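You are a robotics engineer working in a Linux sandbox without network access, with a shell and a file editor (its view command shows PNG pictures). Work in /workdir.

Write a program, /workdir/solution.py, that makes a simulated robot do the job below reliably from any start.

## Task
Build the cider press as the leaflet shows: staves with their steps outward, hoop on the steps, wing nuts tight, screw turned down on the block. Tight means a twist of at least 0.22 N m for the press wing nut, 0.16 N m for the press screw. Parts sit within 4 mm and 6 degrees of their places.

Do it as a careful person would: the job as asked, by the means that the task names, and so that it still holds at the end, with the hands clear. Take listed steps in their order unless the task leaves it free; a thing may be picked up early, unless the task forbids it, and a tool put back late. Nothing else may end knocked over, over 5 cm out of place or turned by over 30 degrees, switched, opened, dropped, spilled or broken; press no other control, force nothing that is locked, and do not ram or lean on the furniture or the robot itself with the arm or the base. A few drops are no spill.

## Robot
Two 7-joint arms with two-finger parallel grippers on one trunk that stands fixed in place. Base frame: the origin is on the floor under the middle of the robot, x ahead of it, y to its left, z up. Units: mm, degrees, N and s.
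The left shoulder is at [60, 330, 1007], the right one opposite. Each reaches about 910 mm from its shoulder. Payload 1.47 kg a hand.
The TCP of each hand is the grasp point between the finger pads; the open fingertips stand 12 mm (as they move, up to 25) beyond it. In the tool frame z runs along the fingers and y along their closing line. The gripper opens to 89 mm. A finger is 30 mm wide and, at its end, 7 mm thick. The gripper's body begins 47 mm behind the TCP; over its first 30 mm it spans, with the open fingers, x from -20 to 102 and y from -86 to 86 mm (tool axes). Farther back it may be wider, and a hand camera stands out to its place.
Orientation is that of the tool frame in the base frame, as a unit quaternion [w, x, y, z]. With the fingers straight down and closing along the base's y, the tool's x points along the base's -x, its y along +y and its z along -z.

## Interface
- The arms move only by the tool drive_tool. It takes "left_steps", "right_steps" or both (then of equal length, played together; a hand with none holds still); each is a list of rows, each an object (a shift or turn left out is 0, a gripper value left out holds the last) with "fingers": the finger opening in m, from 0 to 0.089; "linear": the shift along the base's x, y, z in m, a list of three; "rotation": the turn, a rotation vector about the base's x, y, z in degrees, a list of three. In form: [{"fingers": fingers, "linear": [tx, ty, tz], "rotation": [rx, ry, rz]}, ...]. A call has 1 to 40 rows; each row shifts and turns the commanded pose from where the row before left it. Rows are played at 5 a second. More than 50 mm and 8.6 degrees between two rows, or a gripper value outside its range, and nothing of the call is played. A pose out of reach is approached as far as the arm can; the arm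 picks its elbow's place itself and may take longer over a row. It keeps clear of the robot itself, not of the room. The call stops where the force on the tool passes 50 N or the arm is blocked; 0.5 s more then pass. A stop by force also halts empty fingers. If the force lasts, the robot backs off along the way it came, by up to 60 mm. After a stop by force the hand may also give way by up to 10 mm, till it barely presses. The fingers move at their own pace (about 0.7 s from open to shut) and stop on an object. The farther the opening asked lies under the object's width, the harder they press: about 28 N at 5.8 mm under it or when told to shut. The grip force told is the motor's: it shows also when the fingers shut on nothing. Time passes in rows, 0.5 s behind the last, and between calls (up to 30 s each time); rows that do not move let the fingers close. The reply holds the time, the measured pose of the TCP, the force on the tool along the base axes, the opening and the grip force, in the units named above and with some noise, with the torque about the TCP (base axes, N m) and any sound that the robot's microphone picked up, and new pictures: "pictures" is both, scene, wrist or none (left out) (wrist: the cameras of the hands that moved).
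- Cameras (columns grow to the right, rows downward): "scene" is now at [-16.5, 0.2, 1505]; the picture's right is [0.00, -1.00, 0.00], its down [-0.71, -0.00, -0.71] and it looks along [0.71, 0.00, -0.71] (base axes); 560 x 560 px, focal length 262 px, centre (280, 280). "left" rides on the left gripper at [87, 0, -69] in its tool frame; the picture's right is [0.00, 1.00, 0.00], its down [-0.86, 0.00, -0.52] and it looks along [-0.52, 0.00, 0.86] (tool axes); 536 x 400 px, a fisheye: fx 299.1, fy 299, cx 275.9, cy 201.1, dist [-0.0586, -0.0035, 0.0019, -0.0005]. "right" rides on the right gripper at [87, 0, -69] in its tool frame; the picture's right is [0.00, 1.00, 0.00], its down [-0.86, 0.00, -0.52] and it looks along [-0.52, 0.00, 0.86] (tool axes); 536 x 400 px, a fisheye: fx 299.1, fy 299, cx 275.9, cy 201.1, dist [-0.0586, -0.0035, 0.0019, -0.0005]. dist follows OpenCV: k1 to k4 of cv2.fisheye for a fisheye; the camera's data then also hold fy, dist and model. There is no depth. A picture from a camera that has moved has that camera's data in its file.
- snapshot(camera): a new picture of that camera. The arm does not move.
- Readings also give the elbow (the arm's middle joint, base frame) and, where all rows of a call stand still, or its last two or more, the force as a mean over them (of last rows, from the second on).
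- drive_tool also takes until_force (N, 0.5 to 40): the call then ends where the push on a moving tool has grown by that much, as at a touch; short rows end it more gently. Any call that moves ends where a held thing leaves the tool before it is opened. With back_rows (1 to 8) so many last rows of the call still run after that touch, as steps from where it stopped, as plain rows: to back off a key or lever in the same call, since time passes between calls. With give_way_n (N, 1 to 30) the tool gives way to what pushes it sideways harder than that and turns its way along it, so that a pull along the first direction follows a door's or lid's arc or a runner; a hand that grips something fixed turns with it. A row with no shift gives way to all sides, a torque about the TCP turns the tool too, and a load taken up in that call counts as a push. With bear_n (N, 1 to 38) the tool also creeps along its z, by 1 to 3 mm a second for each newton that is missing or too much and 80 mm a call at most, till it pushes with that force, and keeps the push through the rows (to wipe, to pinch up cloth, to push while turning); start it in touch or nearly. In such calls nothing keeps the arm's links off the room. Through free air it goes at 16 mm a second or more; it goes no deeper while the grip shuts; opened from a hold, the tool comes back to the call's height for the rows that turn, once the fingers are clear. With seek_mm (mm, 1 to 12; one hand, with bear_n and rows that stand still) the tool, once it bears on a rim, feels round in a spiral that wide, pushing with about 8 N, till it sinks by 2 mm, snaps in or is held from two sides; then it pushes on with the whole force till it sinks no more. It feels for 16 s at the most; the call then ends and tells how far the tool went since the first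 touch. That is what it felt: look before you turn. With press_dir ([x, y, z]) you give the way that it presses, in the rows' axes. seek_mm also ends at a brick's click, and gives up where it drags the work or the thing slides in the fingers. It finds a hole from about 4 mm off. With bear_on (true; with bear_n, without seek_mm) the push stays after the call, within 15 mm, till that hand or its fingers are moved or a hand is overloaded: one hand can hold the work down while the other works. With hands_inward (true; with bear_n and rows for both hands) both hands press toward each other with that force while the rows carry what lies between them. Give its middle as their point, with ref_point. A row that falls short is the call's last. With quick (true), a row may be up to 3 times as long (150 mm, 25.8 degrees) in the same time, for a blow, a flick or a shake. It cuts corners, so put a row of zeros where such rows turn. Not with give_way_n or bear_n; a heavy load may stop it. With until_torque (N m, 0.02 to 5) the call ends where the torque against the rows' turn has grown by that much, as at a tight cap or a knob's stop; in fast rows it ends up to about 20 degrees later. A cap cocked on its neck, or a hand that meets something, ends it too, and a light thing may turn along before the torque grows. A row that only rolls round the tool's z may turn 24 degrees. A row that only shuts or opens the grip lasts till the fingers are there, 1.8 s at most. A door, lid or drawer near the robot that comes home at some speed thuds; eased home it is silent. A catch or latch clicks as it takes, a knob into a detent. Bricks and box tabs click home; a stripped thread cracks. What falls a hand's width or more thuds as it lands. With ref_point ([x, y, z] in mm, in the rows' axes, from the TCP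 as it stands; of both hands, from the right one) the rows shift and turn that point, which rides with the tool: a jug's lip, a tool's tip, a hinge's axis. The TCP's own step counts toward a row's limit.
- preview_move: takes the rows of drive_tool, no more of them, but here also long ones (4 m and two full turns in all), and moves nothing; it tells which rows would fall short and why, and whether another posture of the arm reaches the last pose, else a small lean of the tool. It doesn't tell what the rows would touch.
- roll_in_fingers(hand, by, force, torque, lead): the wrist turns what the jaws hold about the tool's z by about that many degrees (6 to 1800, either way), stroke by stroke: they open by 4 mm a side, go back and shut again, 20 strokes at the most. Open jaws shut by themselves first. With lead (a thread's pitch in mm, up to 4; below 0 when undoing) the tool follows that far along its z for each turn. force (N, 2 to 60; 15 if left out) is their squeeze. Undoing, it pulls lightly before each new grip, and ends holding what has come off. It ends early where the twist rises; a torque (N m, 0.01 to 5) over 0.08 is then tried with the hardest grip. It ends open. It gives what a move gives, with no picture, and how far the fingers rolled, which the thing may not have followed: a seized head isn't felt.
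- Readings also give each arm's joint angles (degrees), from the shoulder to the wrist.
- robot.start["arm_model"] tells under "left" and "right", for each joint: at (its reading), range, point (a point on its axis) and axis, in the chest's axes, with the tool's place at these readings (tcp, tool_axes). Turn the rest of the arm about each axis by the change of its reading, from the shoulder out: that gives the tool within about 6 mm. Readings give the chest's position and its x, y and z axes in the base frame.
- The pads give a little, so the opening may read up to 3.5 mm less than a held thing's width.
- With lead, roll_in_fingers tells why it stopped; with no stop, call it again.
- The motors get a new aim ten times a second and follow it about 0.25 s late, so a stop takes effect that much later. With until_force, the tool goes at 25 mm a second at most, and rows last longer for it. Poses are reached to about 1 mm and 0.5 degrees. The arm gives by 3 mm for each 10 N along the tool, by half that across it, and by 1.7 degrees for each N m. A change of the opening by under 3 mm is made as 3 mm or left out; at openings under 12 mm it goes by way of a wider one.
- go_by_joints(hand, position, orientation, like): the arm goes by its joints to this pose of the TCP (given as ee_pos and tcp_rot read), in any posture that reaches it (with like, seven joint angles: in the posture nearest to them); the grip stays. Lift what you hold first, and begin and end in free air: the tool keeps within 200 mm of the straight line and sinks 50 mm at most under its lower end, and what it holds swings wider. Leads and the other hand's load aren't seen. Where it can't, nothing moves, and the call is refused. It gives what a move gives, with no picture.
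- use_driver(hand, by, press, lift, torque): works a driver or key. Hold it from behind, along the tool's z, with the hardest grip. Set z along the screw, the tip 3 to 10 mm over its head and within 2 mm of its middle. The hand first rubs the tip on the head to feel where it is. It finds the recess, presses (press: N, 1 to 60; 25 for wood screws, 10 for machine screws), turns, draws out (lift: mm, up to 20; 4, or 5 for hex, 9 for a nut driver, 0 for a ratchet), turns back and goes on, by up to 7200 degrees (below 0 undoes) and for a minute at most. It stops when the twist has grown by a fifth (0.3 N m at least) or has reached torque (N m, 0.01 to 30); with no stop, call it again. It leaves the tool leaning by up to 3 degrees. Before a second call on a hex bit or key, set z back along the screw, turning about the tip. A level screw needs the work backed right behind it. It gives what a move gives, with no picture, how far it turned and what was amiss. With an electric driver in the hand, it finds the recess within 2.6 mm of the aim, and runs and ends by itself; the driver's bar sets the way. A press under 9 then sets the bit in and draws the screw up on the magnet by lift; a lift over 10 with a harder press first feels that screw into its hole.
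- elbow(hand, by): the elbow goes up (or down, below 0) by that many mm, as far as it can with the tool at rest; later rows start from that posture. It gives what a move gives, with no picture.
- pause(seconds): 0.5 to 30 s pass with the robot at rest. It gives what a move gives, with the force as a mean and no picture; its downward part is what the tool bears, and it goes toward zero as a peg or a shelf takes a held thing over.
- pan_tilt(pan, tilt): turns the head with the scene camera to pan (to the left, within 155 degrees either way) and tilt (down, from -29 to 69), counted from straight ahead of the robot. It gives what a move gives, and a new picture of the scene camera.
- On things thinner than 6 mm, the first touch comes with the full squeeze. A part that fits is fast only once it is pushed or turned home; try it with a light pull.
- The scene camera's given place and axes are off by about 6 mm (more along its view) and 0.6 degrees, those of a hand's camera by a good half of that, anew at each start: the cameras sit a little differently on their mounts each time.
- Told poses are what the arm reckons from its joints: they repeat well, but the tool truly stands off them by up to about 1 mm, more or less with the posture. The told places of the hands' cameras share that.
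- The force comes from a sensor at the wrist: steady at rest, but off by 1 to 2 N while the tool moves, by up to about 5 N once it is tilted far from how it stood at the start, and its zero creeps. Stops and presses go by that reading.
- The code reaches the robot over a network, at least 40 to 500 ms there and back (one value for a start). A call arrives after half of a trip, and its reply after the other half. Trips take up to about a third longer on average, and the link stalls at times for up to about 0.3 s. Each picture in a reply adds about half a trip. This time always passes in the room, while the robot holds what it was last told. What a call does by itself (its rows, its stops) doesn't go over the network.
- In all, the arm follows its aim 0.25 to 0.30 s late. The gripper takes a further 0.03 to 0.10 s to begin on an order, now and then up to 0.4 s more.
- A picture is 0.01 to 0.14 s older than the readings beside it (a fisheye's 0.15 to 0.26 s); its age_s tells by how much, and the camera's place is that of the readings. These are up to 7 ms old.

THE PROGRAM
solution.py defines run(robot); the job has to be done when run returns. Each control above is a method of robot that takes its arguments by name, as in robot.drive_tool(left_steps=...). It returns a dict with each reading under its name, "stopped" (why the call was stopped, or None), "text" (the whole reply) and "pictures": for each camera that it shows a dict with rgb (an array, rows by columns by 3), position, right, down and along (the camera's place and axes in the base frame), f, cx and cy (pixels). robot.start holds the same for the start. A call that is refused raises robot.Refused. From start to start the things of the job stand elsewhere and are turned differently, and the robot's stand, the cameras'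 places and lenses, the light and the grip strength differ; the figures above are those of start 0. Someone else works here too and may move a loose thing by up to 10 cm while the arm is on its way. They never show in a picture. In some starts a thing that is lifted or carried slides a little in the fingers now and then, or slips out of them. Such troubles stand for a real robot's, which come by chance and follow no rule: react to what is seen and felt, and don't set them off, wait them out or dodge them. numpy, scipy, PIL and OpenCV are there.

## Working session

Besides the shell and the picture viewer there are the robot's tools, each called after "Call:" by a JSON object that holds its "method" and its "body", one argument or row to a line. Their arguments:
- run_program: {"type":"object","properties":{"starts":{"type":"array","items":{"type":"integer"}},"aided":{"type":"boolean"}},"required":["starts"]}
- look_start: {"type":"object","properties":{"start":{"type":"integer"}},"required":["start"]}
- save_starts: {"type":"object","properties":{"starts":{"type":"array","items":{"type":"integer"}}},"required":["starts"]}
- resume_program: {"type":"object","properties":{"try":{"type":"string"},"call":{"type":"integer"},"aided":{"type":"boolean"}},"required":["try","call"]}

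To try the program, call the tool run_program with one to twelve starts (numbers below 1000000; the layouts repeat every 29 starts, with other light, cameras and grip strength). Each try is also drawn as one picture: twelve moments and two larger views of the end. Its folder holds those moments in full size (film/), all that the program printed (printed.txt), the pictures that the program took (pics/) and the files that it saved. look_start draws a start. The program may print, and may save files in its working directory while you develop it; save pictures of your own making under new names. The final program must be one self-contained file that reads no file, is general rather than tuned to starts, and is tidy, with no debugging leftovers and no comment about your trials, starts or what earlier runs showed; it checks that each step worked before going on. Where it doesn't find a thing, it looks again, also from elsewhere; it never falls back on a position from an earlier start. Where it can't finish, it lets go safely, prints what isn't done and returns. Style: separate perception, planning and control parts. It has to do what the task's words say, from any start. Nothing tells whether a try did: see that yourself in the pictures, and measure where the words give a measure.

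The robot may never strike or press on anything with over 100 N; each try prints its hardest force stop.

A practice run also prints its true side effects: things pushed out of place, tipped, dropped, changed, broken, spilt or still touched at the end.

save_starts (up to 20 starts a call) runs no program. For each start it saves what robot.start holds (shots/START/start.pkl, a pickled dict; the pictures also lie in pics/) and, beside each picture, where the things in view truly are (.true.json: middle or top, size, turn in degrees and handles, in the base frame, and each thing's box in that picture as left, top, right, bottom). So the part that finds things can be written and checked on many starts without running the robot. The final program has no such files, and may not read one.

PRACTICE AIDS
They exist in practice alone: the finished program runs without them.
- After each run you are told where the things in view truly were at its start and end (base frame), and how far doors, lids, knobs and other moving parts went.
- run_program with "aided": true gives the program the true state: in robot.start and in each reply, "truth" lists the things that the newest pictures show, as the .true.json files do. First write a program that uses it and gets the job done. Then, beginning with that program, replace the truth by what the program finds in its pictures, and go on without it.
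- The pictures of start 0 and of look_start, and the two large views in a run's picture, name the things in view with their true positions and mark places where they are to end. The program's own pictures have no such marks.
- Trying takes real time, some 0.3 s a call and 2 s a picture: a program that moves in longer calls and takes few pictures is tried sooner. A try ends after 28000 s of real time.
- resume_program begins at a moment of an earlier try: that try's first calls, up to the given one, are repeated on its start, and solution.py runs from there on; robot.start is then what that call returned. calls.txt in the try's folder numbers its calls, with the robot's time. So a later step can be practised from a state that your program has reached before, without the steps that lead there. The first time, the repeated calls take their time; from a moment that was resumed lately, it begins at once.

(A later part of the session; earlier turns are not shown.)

```bash
cd /workdir && ls && ls tries 2>/dev/null | tail -8 && wc -l src/*.py
```

```text
build.py
dev
pics
runs
shots
solution.py
src
src_v4
start0
v
   276 src/a_geometry.py
    94 src/b_shapes.py
   249 src/c_camera.py
    54 src/d_calibrate.py
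   217 src/e_search.py
   192 src/f_bench.py
   535 src/g_planning.py
   166 src/h_control.py
   100 src/i_lookout.py
   234 src/j_handler.py
   124 src/k_fork.py
   142 src/l_job.py
  2383 total
```

```bash
cd /workdir && cat dev/g.sh dev/l.sh && W=220 dev/g.sh 023_start0 | tail -80
```

```text
#!/bin/bash
# g.sh run pattern : filtered log
grep -E "${2:-==|!!|take |hunches|pin_down|lose|restore|set_down|put_away|reviewed}" /workdir/runs/$1/log.txt | grep -v 'take ->' | sed -e 's/  */ /g' -e 's/\[ /[/g' -e 's/^ //' -e 's/array//g' | cut -c1-${W:-170}
#!/bin/bash
# l.sh run from [to] : log lines by call number
awk -v a=$2 -v b=${3:-99999} '$1>=a && $1<=b' /workdir/runs/$1/log.txt | sed -e 's/ err \[.*//' -e 's/  */ /g' -e 's/\[ /[/g' -e 's/ \[\]$//' -e 's/^ //' | cut -c1-${W:-170}
32 64 restore LEAFLET [1028.7 109. 871.6] lean0
32 64 restore BEAM [569.3 21.7 753.2] lean0
32 64 restore HOOP [780. 311. 751.2] lean0
32 64 restore RACK [620. -233.7 750.2] lean0
32 64 restore RACK [611.1 262.9 750.2] lean0
32 64 restore BLOCK [861.6 -223.8 805.2] lean0
32 64 restore STAND [885.8 -394.1 761.2] lean0
32 64 restore NUT [599.4 392.4 752. ] lean0
32 64 restore NUT [723.5 -255.2 752. ] lean0
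32 64 restore COLLAR [594.3 -392.3 744.2] lean0
32 64 restore COLLAR [677.9 445.9 744.2] lean0
32 64 == step 13 BLOCK real 116
33 64 take block right [861.6 -223.8 805.2] lean0 to [744.2 10.2 780.2] e100 h0>-0 tilt35>35 w36 drop0 st598/597 real 126
57 138 set_down -> [1. -0.3 -0.1 -0. -0.2 -0. ]
57 138 == step 14 BEAM real 161
61 145 take crossbeam left [569.3 21.7 753.2] lean0 to [744.2 10.2 930.2] e52 h84>-90 tilt54>54 w36 drop4 st637/640 real 165
88 210 set_down -> [-0.5 1.1 0.5 0.4 -0.5 0.3]
88 210 == step 15 COLLAR real 228
89 210 take collar left [677.9 445.9 744.2] lean0 to [744.2 132.2 956.1] e26 h120>-15 tilt20>20 w26 drop0 st587/601 real 240
116 270 set_down -> [0.2 -0.9 -0.6 0. -0.5 -0. ]
116 270 == step 16 COLLAR real 280
120 283 take collar right [594.3 -392.3 744.2] lean0 to [744.2 -111.8 956.2] e26 h-90>15 tilt20>20 w26 drop0 st459/607 real 295
146 327 set_down -> [-0.6 0. -0.1 0. -0.4 0. ]
146 327 == step 17 NUT real 332
150 332 take wing nut left [599.4 392.4 752. ] lean0 to [744.3 132.2 973.1] e9 h-84>-15 tilt20>20 w4 drop0 st476/598 real 335
175 373 set_down -> [-0.4 0. -1.1 0.5 -0.3 0.8]
175 373 == step 17 NUT real 370
279 561 == step 18 NUT real 483
283 584 take wing nut right [723.5 -255.2 752. ] lean0 to [710. -320. 740.2] e0 h8>-10 tilt0>-0 w37 drop0 st601/584 real 510
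291 599 !! take Trouble('the fingers missed the wing nut')
291 599 !! TROUBLE Trouble('the fingers missed the wing nut')
291 599 == review real 519
330 652 reviewed; lost []
330 652 == step 18 NUT real 559
334 679 take wing nut right [723.9 -255.7 751.4] lean0 to [710. -320. 740.2] e0 h-32>-50 tilt-0>-0 w37 drop0 st599/581 real 582
338 686 !! take Trouble('the wing nut is no longer where it was')
338 686 !! TROUBLE Trouble('the wing nut is no longer where it was')
338 686 == review real 587
376 737 reviewed; lost []
376 737 == step 18 NUT real 625
380 762 take wing nut right [723.9 -255.7 751.4] lean0 to [710. -320. 740.2] e0 h8>-10 tilt0>-0 w37 drop0 st601/584 real 646
384 770 !! take Trouble('the wing nut is no longer where it was')
384 770 !! TROUBLE Trouble('the wing nut is no longer where it was')
384 770 == review real 651
422 820 reviewed; lost []
422 820 == step 18 NUT real 688
426 845 take wing nut right [723.9 -255.7 751.4] lean0 to [710. -320. 740.2] e0 h-32>-50 tilt-0>-0 w37 drop0 st599/581 real 709
430 853 !! take Trouble('the wing nut is no longer where it was')
430 853 !! TROUBLE Trouble('the wing nut is no longer where it was')
430 853 == review real 714
465 903 reviewed; lost []
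```

```bash
cd /workdir && cat src/g_planning.py
```

```text
# ======================================================================================
# Planning: reach and routes
# ======================================================================================

SHOULDERS = {'left': np.array([60.0, 330.0, 1007.0]), 'right': np.array([60.0, -330.0, 1007.0])}
FULL_STRETCH = 641.0        # from the shoulder to the wrist
FULL_OPENING = 89.0
FREE_AREA = ((535, 780), (-520, 521))       # where things may be set down for a new grip
WELL_IN = 600.0             # from this x on, a thing that falls is likely to stay on the table
CAMERA_PLACE, CAMERA_AXIS = np.array([87.0, 0.0, -69.0]), np.array([-0.517, 0.0, 0.856])


def aimed(direction, tilt):
    """A tool that points down, tilted toward a direction, with its camera on that side."""
    return spin(z=direction) @ spin(y=-tilt) @ spin(x=180)


def view_of(target, distance, direction, tilt):
    """The tool's pose from which its camera looks at a point."""
    turn = aimed(direction, tilt)
    return moved(turn, target - carry(turn, distance * CAMERA_AXIS + CAMERA_PLACE))


def stretch(side, pose):
    """Distance from the shoulder to the wrist joint, which stands off the tool's axis."""
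    line = pose[:3, 3] - 247 * pose[:3, 2] - SHOULDERS[side]
    along = line @ pose[:3, 2]
    return np.hypot(along, np.linalg.norm(line - along * pose[:3, 2]) - 76)


def bearing(side, point):
    line = point[:2] - SHOULDERS[side][:2]
    return np.degrees(np.arctan2(line[1], line[0]))


def state_of(side, pose, twist=0.0):
    """A tool pose as x, y, z, the hand's direction and two numbers for its lean.

    The direction lies within half a turn of the arm's own plus the twist, so a straight line
    between two states never takes the last joint past its end.
    """
    tilt = tilt_of(pose[:3, 2])
    ahead = bearing(side, pose[:3, 3]) + twist
    return np.r_[pose[:3, 3], ahead + wrap(heading(spin(*-tilt) @ pose) - ahead), tilt[:2]]


def pose_of(state):
    return shift(*state[:3]) @ spin(*state[4:]) @ aimed(state[3], 0)


def strain(side, pose):
    """What it costs an arm to hold a pose: 0 for an easy one, infinite out of reach.

    A hand that lies nearly level should point away from the shoulder, which keeps the arm off the table.
    """
    reach = stretch(side, pose)
    if not 250 < reach < FULL_STRETCH or pose[2, 2] > 0.1:
        return np.inf
    state = state_of(side, pose)
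    ahead = bearing(side, state)
    astray = wrap(np.degrees(np.arctan2(pose[1, 2], pose[0, 2])) - ahead) * max(0, pose[2, 2] + 0.5)
    return (max(0, reach - 600) / 20) ** 2 + (max(0, abs(state[3] - ahead) - 150) / 25) ** 2 + (astray / 15) ** 2


def lowest_tip(tool, opening):
    """The height of the lowest corner of the fingertips."""
    return tool[2, 3] + fingertip(opening) * tool[2, 2] - 15 * abs(tool[2, 0]) - opening / 2 * abs(tool[2, 1])


def withdrawn(tool, distance):
    """The tool drawn up and off what lies between its open fingers."""
    way = UP - tool[2, 1] * tool[:3, 1]
    return moved(tool, distance * way / np.linalg.norm(way))


def travel(a, b):
    """About the longest way that a point of the hand goes between two states."""
    return np.linalg.norm(b[:3] - a[:3]) + 2.0 * abs(b[3] - a[3]) + 3.5 * np.linalg.norm(b[4:] - a[4:])


def waypoints(states):
    """Poses along straight lines between states, close enough to leave no doubt about the way round."""
    return [pose_of(a + (b - a) * share) for a, b in zip(states, states[1:])
            for share in np.linspace(0, 1, int(travel(a, b) / 250) + 2)[1:]]


def close_views(bench, point, distance, count=5):
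    """(side, pose) views of a point from directions that lie far apart and that little is in the way of."""
    hand, options = whole_hand(round(FULL_OPENING)), []
    targets = point + 20 * np.array([UP, *(toward(angle) for angle in range(0, 360, 60))])
    for side, turn, tilt, farther in itertools.product(SHOULDERS, range(-120, 121, 30), (0, 15, 31, 48, 62), (0, 70, 150)):
        pose = view_of(point, distance + farther, bearing(side, point) + turn, tilt)
        if abs(bearing(side, point)) < 48 and strain(side, pose) < 1.5 and bench.room(hand, pose) > 25:
            eye = carry(pose, CAMERA_PLACE)
            rays = (targets - eye) / np.linalg.norm(targets - eye, axis=1, keepdims=True)
            depth = np.min([shape.hit(carry(inverse(at), eye), rays @ at[:3, :3])[0] for shape, at in bench.blockers()], axis=0)
            options.append((np.mean(depth > distance + farther - 30) ** 2 * (1 - farther / 300), rays[0], side, pose))
    chosen = []
    for _ in range(min(count, len(options))):
        chosen.append(max(options, key=lambda option: option[0] * min(
            [1.0] + [np.linalg.norm(option[1] - other[1]) for other in chosen])))
    return sorted((option[2:] for option in chosen), key=lambda view: (view[0], state_of(*view)[3]))


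class Router:
    """Finds a way through free air for a hand and its load.

    The way comes no nearer to the robot than least_x, or than its ends; with a slant, that limit
    lies farther in the higher the hand is.
    """
    MARGIN = 13.0

    def __init__(self, bench, side, body, skip, start, goal, least_x, slant):
        self.bench, self.side, self.body, self.skip = bench, side, body, skip
        self.start, self.goal, self.slant = start, goal, slant
        self.nearest = min(self.depth(start) - 8 * slant, self.depth(goal) - 8 * slant, least_x) - 1
        self.ends = [(end, self.room(end), stretch(side, pose_of(end))) for end in (self.start, self.goal)]

    def room(self, state):
        return self.bench.room(self.body, pose_of(state), self.skip)

    def depth(self, state):
        return state[0] - self.slant * (state[2] - self.bench.height - 100)

    def slack(self, state):
        """Room beyond the margin, which is smaller near an end that has little room itself."""
        farthest = max(FULL_STRETCH - 8, *(end[2] + 1 for end in self.ends))
        if self.depth(state) < self.nearest or stretch(self.side, pose_of(state)) > farthest:
            return -1
        return self.room(state) - min(self.MARGIN, *(room - 1.5 + 0.06 * travel(state, end) for end, room, _ in self.ends))

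    def advance(self, a, b):
        """The state farthest toward b that a straight move from a reaches, and whether it is b."""
        length, gone, safe = travel(a, b) + 1e-6, 0.0, a
        while True:
            state = a + (b - a) * gone / length
            slack = self.slack(state)
            if slack < 0 or gone == length:
                return (safe, False) if slack < 0 else (b, True)
            safe, gone = state, min(length, gone + 4 + 0.8 * slack)

    def extend(self, tree, target):
        """Adds a straight move toward a target to the nearest branch; gives the branch and whether it got there."""
        branch = min(tree, key=lambda way: travel(way[-1], target))
        state, there = self.advance(branch[-1], target)
        if there or travel(branch[-1], state) > 8:
            branch = branch + [state]
            tree.append(branch)
        return branch, there

    def grow(self, dice):
        """Two trees of straight moves grow from the ends, mostly upward, till they meet."""
        trees = [[[self.start]], [[self.goal]]]
        for count in range(700):
            mine, other = trees[count % 2], trees[1 - count % 2]
            scale = dice.choice([15, 40, 100])
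            base = mine[dice.integers(len(mine))][-1]
            if dice.random() < 0.3:
                base = base + (other[0][0] - base) * dice.random()
            target = base + scale * (dice.normal(size=6) * [0.8, 0.8, 0.5, 0.1, 0.05, 0.05] + [self.slant - 0.5, 0, 0.7, 0, 0, 0])
            known = len(mine)
            branch = self.extend(mine, target)[0]
            if len(mine) > known:
                facing, met = self.extend(other, branch[-1])
                if met:
                    return (branch + facing[-2::-1])[::1 - 2 * (count % 2)]
        return None

    def shorten(self, way, dice):
        for _ in range(6 * (len(way) - 2)):
            k = dice.integers(1, len(way) - 1)
            if self.advance(way[k - 1], way[k + 1])[1]:
                del way[k]
                if len(way) == 2:
                    break
            else:
                share = dice.random()
                nearer = way[k] + 0.4 * (share * way[k - 1] + (1 - share) * way[k + 1] - way[k])
                if self.advance(way[k - 1], nearer)[1] and self.advance(nearer, way[k + 1])[1]:
                    way[k] = nearer
        return way

    def way(self, dice):
        """The corners of a free way, as states, or None."""
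        if self.advance(self.start, self.goal)[1]:
            return [self.start, self.goal]
        way = self.grow(dice)
        return way and self.shorten(way, dice)

    def poses(self, way):
        """A pose for each row: short rows where there is little room, and a rest at each corner."""
        poses = []
        for a, b in zip(way, way[1:]):
            move, share = b - a, 0.0
            longest = 1 / max(np.linalg.norm(move[:3]) / 45, (abs(move[3]) + np.linalg.norm(move[4:])) / 8, 1)
            while share < 1:
                room = min(self.room(a + move * min(1, share + ahead)) for ahead in (0, longest))
                share = min(1, share + min(longest, (8 + room) / (travel(a, b) + 1e-6)))
                poses.append(pose_of(a + move * share))
            poses += [poses[-1]] * (1 if self.room(b) > 30 else 2)
        return poses


# ======================================================================================
# Planning: grips and moves
# ======================================================================================

class Grip:
    """A way to hold a part: the tool in the part's frame, the part's width there and the opening to come with."""

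    def __init__(self, pose, width, opening, cost=0.0):
        self.pose, self.width, self.opening, self.cost = pose, width, opening, cost


def top_grip(point, direction, tilt, width, opening, cost, bank=0.0):
    """A grip from above, with the middle of the fingertips at a point."""
    tips = shift(*point) @ spin(*bank * toward(direction)) @ aimed(direction, tilt)
    return Grip(tips @ shift(z=-fingertip(width)), width, opening, cost)


def stave_grips():
    """By the faces or the edges of the tongue; the shallow grips are for gaps between other staves."""
    for tilt in (-40, -35, -30, -25, -20, -15, -10, 0, 10, 13, 15, 17, 20, 25, 30, 35, 40, 45):
        cost = abs(tilt - 18) / 40 + max(0, abs(tilt) - 35) / 10
        sine, cosine, lead = abs(np.sin(np.radians(tilt))), np.cos(np.radians(tilt)), np.sign(tilt)
        for direction, less in itertools.product((-90, 90), (0, 3)):
            point = [-3, 0, STAVE_HEIGHT - min(14, 22.5 - 15 * sine) + less] + 3 * lead * toward(direction)
            yield top_grip(point, direction, tilt, 8, 20, cost + less / 5)
        for direction in (0, 180):
            for depth, more in ((30, 0.7), (13, 2.0)):
                point = [-3, 0, STAVE_HEIGHT - depth + 15 * sine] + (15 * cosine - 2) * lead * toward(direction)
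                yield top_grip(point, direction, tilt, 28, 42, cost + more)


def hoop_grips():
    for around, side, tilt in itertools.product(range(0, 360, 10), (-1, 1), range(10, 50, 5)):
        if abs(wrap(around - 90, 180)) > 25:
            direction, sine = around + side * 90, np.sin(np.radians(tilt))
            point = 74.8 * toward(around) + (22 - 14 + 15 * sine) * UP + 16 * sine * toward(direction)
            yield top_grip(point, direction, tilt, 5, 24, tilt / 30)


def block_grips():
    for direction, tilt in itertools.product(range(0, 360, 15), (25, 30, 35, 40, 50)):
        yield top_grip(6 * toward(direction) + 110 * UP, direction, tilt, 36, 60, tilt / 40)


def beam_grips():
    """The beam's weight hangs best under a grip whose tips are a little past its middle."""
    for direction, tilt in itertools.product((-90, 90), (10, 30, 44, 46, 48, 50, 52, 54, 56)):
        for ahead in (-50, -35, -20, 0, 10, 20, 30, 45, 60):
            point = ahead * toward(direction) + (2 + 15 * np.sin(np.radians(tilt))) * UP
            yield top_grip(point, direction, tilt, 36, 50, ((ahead - tilt / 5) / 15) ** 2)


def collar_grips():
    for direction, tilt in itertools.product(range(0, 360, 15), (10, 15, 20, 25, 35, 45)):
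        point = (15 * np.cos(np.radians(tilt)) - 6) * toward(direction) + (1.6 + 15 * np.sin(np.radians(tilt))) * UP
        yield top_grip(point, direction, tilt, 26, 42, tilt / 10)


def nut_grips():
    for direction, tilt in itertools.product((0, 180), (-20, -15, -8, 0, 8, 15, 20, 28)):
        yield top_grip((11 + 15 * abs(np.sin(np.radians(tilt)))) * UP, direction, tilt, 4, 26, abs(tilt - 12) / 10)


def screw_grips():
    """By the hub, or by one arm of the round bar, on which the hand can also lean sideways."""
    for direction in (0, 180):
        for tilt in (20, 28, 33, 38, 45):
            yield top_grip(6 * toward(direction) + 86 * UP, direction, tilt, 22, 44, tilt / 30)
        for tilt, bank in itertools.product((10, 25), (-50, -40, -30, 30, 40, 50)):
            under = carry(spin(*bank * toward(direction)), -9 * UP)
            yield top_grip(96 * UP - 27 * toward(direction) + under, direction, tilt, 13, 44, 3 + abs(bank) / 30, bank)


def side_grips(height, directions, width, cost=0.0):
    """Grips from all round, for a part that has fallen: the jaws close across its axis at a height."""
    for direction, around in itertools.product(directions, range(0, 360, 15)):
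        frame = shift(z=height) @ spin(z=direction) @ spin(y=around)
        for aside, depth in itertools.product((-9, 0, 9), (1.5, 3.5, 5.5, 7.5, 12)):
            yield Grip(frame @ shift(aside, 0, depth - fingertip(width)), width, width + 14, cost + 8 / depth + abs(aside) / 9)


class Kind:
    """How the parts of one shape are handled.

    girths: where it can be taken from the side, as arguments of side_grips; entry: how far over
    its seat a part first meets what guides it; drop: from how far over the seat it may be let go;
    pitch: spacing of the tries at a hole that it missed; turns: the turns about its seat's z that will do;
    play: by how many degrees it may swing sideways as the jaws shut.
    """

    def __init__(self, name, shape, grips, girths, entry, pitch, drop=0, turns=range(0, 360, 15), play=0.4):
        self.name, self.shape, self.grips, self.girths = name, shape, list(grips), girths
        self.entry, self.pitch, self.drop, self.turns, self.play = entry, pitch, drop, turns, play

    def all_grips(self):
        return self.grips + [grip for girth in self.girths for grip in side_grips(*girth)]


ALL_ROUND = range(0, 360, 15)
KINDS = {kind.shape: kind for kind in (
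    Kind('stave', STAVE, stave_grips(),
         [(z, (0, 180), 28, abs(z - 75) / 30) for z in (20, 45, 62, 80, 104)]
         + [(z, (-90, 90), 14, abs(z - 75) / 30) for z in (20, 45, 62, 80)],
         entry=TRAY - SLOT_FLOOR, pitch=1.5, drop=14, turns=[0]),
    Kind('hoop', HOOP, hoop_grips(), [], entry=STAVE_HEIGHT - STEP_HEIGHT, pitch=1.5, drop=18, turns=[0, 180], play=2.5),
    Kind('block', BLOCK, block_grips(), [(z, ALL_ROUND, 36, z / 40) for z in (70, 100)], entry=100, pitch=4),
    Kind('crossbeam', BEAM, beam_grips(), [(13, (-90, 90), 36, 2)],
         entry=POST_TOP - SHOULDER, pitch=1.2, drop=16, turns=[0, 180]),
    Kind('collar', COLLAR, collar_grips(), [(4, ALL_ROUND, 26)], entry=26, pitch=1.0),
    Kind('wing nut', NUT, nut_grips(), [(14, [a + b for a in (-90, 90) for b in (-20, 0, 20)], 37), (5, (0, 180), 18)],
         entry=9, pitch=0.8),
    Kind('screw', SCREW, screw_grips(), [(z, ALL_ROUND, 12) for z in (55, 68)], entry=31.5, pitch=1.0))}

HOVER = 18.0        # a part waits so far over its entry while the camera checks it
APPROACH = 45.0     # the open hand waits so far over its grip


class Seat:
    """A place for a part; its entry is 0 on the bare table."""

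    def __init__(self, pose, entry=0.0, holder=None):
        self.pose, self.entry, self.holder = pose, entry, holder


class Move:
    """One arm takes a thing with a grip and brings it to a seat, letting go `drop` over it."""

    def __init__(self, side, thing, grip, seat, drop=0.0):
        self.side, self.thing, self.grip, self.seat, self.drop = side, thing, grip, seat, drop
        self.kind = KINDS[thing.shape]


class Push:
    """One arm pushes a thing along with its shut fingertips, from one pose of the tool to another."""

    def __init__(self, side, thing, start, end):
        self.side, self.thing, self.start, self.end = side, thing, start, end
        self.kind = KINDS[thing.shape]


def tightness(room):
    return np.inf if room < 0.8 else 4 / room


def cheapest(choices, true_cost, count):
    """The best few of (least cost, choice) pairs; true costs are worked out only where they can matter."""
    good = []
    for least, choice in sorted(choices, key=lambda pair: pair[0]):
        if least == np.inf or (len(good) == count and least + 1.2 >= good[-1][0]):
            break
        cost = true_cost(choice)
        if cost < np.inf:
            good = sorted(good + [(cost, choice)], key=lambda pair: pair[0])[:count]
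    return good


class Mover:
    """Weighs the ways to move things of one kind, as the bench stands now.

    A rough cost is a lower bound that leaves out what the hand might touch.
    """

    def __init__(self, bench, kind):
        self.bench, self.kind = bench, kind
        for name in ('holds', 'taking', 'setting', 'reaching'):
            setattr(self, name, functools.lru_cache(maxsize=None)(getattr(self, name)))

    def room(self, opening, tool, thing):
        return self.bench.fine_room(whole_hand(round(opening)), tool, [thing])

    def holds(self, thing, from_all_round):
        """The ways for an arm to reach a thing, as (rough cost, side, grip).

        Things far from the table's edge go first, so that the others need not be lifted over them.
        """
        holds, edge = [], max(0, WELL_IN + 100 - thing.middle[0]) / 25
        for grip in self.kind.all_grips if from_all_round else self.kind.grips:
            tool = thing.pose @ grip.pose
            if tool[2, 2] < -0.3 and abs(tool[2, 1]) < 0.8 and lowest_tip(tool, grip.width) > self.bench.height + 0.8:
                holds += [(edge + grip.cost + 3 * thing.mishaps[side, grip] + strain(side, tool)
                           + strain(side, moved(tool, APPROACH * UP)), side, grip) for side in SHOULDERS]
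        return [hold for hold in holds if hold[0] < np.inf]

    def taking(self, thing, grip):
        """The cost of the tight spots round the hand as it takes a thing."""
        tool, cost = thing.pose @ grip.pose, 0.0
        for opening, rise in ((grip.opening, 0), (grip.width, 0), (grip.opening, APPROACH / 2), (grip.opening, APPROACH)):
            if cost < np.inf:
                cost += tightness(self.room(opening, withdrawn(tool, rise), thing)) / 2
        own = whole_hand(grip.opening).gap(carry(inverse(grip.pose), thing.shape.skin(3.0)), 2) if cost < np.inf else 0
        return cost if own > 1 else np.inf

    def reaching(self, side, grip, seat):
        """The rough cost of bringing a grip to a seat."""
        tool = seat.pose @ grip.pose
        if abs(tool[2, 1]) > 0.8:
            return np.inf
        return sum(strain(side, moved(tool, rise * UP)) for rise in (min(self.kind.drop, seat.entry), seat.entry + HOVER))

    def setting(self, thing, grip, seat):
        """The cost of the tight spots round the hand at a seat, and the drop that makes it least."""
        tool, top, opening = seat.pose @ grip.pose, seat.entry + HOVER, grip.width + 5
        drops = np.arange(0, min(self.kind.drop, seat.entry) + 1, 1.0)
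        cost, best = np.inf, 0.0
        for drop in drops if self.room(opening, moved(tool, drops[-1] * UP), thing) > 0 else ():
            if drop / 5 < cost:
                cost, best = min((cost, best), (tightness(self.room(opening, moved(tool, drop * UP), thing)) + drop / 5, drop))
        for rise in ((top + best) / 2, top):
            if cost < np.inf:
                cost += tightness(self.room(opening, moved(tool, rise * UP), thing)) / 2
        return cost, best

    def direct(self, things, seats, from_all_round=False, count=4):
        """The cheapest few moves that bring one of the things to one of the seats, with their costs."""
        def true_cost(choice):
            rough, _, thing, grip, seat = choice
            cost = rough + self.taking(thing, grip)
            return cost if cost == np.inf else cost + self.setting(thing, grip, seat)[0]

        choices = [(cost + self.reaching(side, grip, seat), side, thing, grip, seat)
                   for thing in things for cost, side, grip in self.holds(thing, from_all_round) for seat in seats]
        return [(cost, Move(side, thing, grip, seat, self.setting(thing, grip, seat)[1]))
                for cost, (_, side, thing, grip, seat) in cheapest([(c[0], c) for c in choices], true_cost, count)]

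    def spots(self, thing, rest=np.eye(4)):
        """Free places where a thing can stay as in `rest`, with their costs; near and safe ones come first."""
        if thing.shape is SCREW and lean(rest) < 45:
            for stand in self.bench.loose(STAND):
                yield from ((0, Seat(stand.pose @ IN_STAND[0][1] @ spin(z=turn), 33, stand)) for turn in ALL_ROUND)
            return
        places = [(np.hypot(x - thing.middle[0], y - thing.middle[1]) / 150 + max(0, WELL_IN - x) / 40, x, y)
                  for x in np.arange(*FREE_AREA[0], 35) for y in np.arange(*FREE_AREA[1], 40)]
        period = max(thing.shape.period, 90) if lean(rest) < 1 else 360
        for (cost, x, y), turn in itertools.product(sorted(places), range(0, period, 30)):
            pose = shift(x, y, self.bench.height) @ spin(z=turn) @ rest
            points = carry(pose, thing.shape.skin())
            if points[:, 0].min() > FREE_AREA[0][0] - 35 and self.bench.apart(points, [thing], 26) > 25:
                yield cost, Seat(pose)

    def onward(self, thing, spot, seats):
        """The cost of the best move from a spot to one of the seats."""
        def true_cost(choice):
            rough, grip, seat = choice
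            cost = rough + self.setting(thing, grip, seat)[0]
            return cost if cost == np.inf else cost + self.taking(there, grip)

        there = Thing(thing.shape, spot.pose)
        choices = [(cost + self.reaching(side, grip, seat), grip, seat)
                   for cost, side, grip in self.holds(there, False) for seat in seats]
        return min([cost for cost, _ in cheapest([(c[0], c) for c in choices], true_cost, 1)], default=np.inf)

    def detours(self, things, seats, from_all_round=False, count=4):
        """Moves to a free spot, from which the thing can be brought to a seat with another grip."""
        moves = []
        for thing in things:
            enough = len(moves) + 4 * count
            takeable = any(self.taking(thing, grip) < np.inf for _, _, grip in self.holds(thing, from_all_round))
            for cost, spot in self.spots(thing) if takeable else ():
                for first, move in self.direct([thing], [spot], from_all_round, 1):
                    then = self.onward(thing, spot, seats) if seats else 0
                    moves += [(cost + first + then, move)] if then < np.inf else []
                if len(moves) >= enough:
                    break
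        return sorted(moves, key=lambda pair: pair[0])[:count]

    def nearer(self, things, count=4):
        """Moves that leave a thing lying as it does, but where there is more room to take it."""
        dice, moves = np.random.default_rng(sum(sum(thing.mishaps.values()) for thing in things)), []
        for thing in things:
            rest = thing.shape.rest(thing.pose)
            for cost, spot in itertools.islice(self.spots(thing, rest), 200):
                if np.linalg.norm(spot.pose[:2, 3] - thing.pose[:2, 3]) > 60 and dice.random() < 0.2:
                    crowding = tightness(self.bench.apart(carry(spot.pose, thing.shape.skin()), [thing], 60) / 30)
                    moves += [(cost + crowding + first, move) for first, move in self.direct([thing], [spot], True, 1)]
        return sorted(moves, key=lambda pair: pair[0])[:count]

    def shoves(self, thing):
        """Level shifts of a thing that nothing is in the way of; the cheap ones end near the robot, in the open."""
        skin, bench = carry(thing.pose, thing.shape.skin(4.0)), self.bench
        least = min(bench.apart(skin, [thing], 1), 1) - 2
        for angle, length in itertools.product(range(0, 360, 15), (35, 70)):
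            by = length * toward(angle)
            x, y = (thing.middle + by)[:2]
            if (min(thing.middle[0], FREE_AREA[0][0] + 30) < x < max(thing.middle[0], FREE_AREA[0][1])
                    and abs(y) < max(abs(thing.middle[1]), FREE_AREA[1][1])
                    and all(bench.apart(skin + share * by, [thing], 1) > least for share in np.linspace(0.2, 1, 5))):
                yield max(0, x - 700) / 25 + max(0, WELL_IN - x) / 40 + (40 - bench.apart(skin + by, [thing], 40)) / 10, by

    def pushes(self, thing, count=4):
        """Pushes for a thing that cannot be taken where it lies."""
        def true_cost(choice):
            rough, push = choice
            rooms = [self.bench.fine_room(whole_hand(0), withdrawn(push.start, rise)) for rise in (0, APPROACH / 2, APPROACH)]
            rooms += [self.room(0, blend(push.start, push.end, share), thing) for share in (0.25, 0.5, 0.75, 1)]
            return rough + tightness(min(rooms))

        skin, choices = carry(thing.pose, thing.shape.skin(3.0)), []
        floor = max(skin[:, 2].min(), self.bench.height) + 2.5
        dice = np.random.default_rng(sum(thing.mishaps.values()))
        for (cost, by), aside in itertools.product(list(self.shoves(thing)), (0, -0.6, 0.6)):
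            ahead, across = by / np.linalg.norm(by), np.cross(UP, by) / np.linalg.norm(by)
            line = (skin - thing.middle) @ across
            lane = skin[np.abs(line - aside * line.max()) < 8]
            touch = lane[(lane @ ahead).argmin()] * (1, 1, 0) if len(lane) else None
            for side, turn, tilt in itertools.product(SHOULDERS, range(-90, 91, 30), (0, 25, 45, 56)) if len(lane) else ():
                tool = aimed(bearing(side, touch) + turn, tilt)
                corner = carry(tool, [-15 * (tilt > 0), 0, fingertip(0)])
                end = moved(tool, touch + floor * UP - corner + by - 5 * ahead)
                for back in (10, 25):
                    start = moved(end, -by - back * ahead)
                    rough = (cost + 2 * abs(aside) + tilt / 60 + dice.random() + strain(side, start)
                             + strain(side, withdrawn(start, APPROACH)) + strain(side, end))
                    choices.append((rough, (rough, Push(side, thing, start, end))))
        return [(cost, push) for cost, (_, push) in cheapest(choices, true_cost, count)]

    def plans(self, things, seats):
        """Moves that bring one of the things to a seat or nearer to it, the plainest first."""
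        for from_all_round in (False, True):
            for plan in (self.direct, self.detours):
                yield from (move for _, move in plan(things, seats, from_all_round))
        yield from (move for _, move in self.nearer(things))
        yield from (push for thing in things if not thing.holder for _, push in self.pushes(thing))

    def put_downs(self, side, thing, grip):
        """Moves that put a thing that is in the hand down on a free spot, upright if that can be done."""
        for rest in (np.eye(4), thing.shape.rest(thing.pose)):
            choices = [(cost + self.reaching(side, grip, spot), spot) for cost, spot in itertools.islice(self.spots(thing, rest), 400)]
            for _, (_, spot) in cheapest([(c[0], c) for c in choices], lambda c: c[0] + self.setting(thing, grip, c[1])[0], 6):
                yield Move(side, thing, grip, spot)
```

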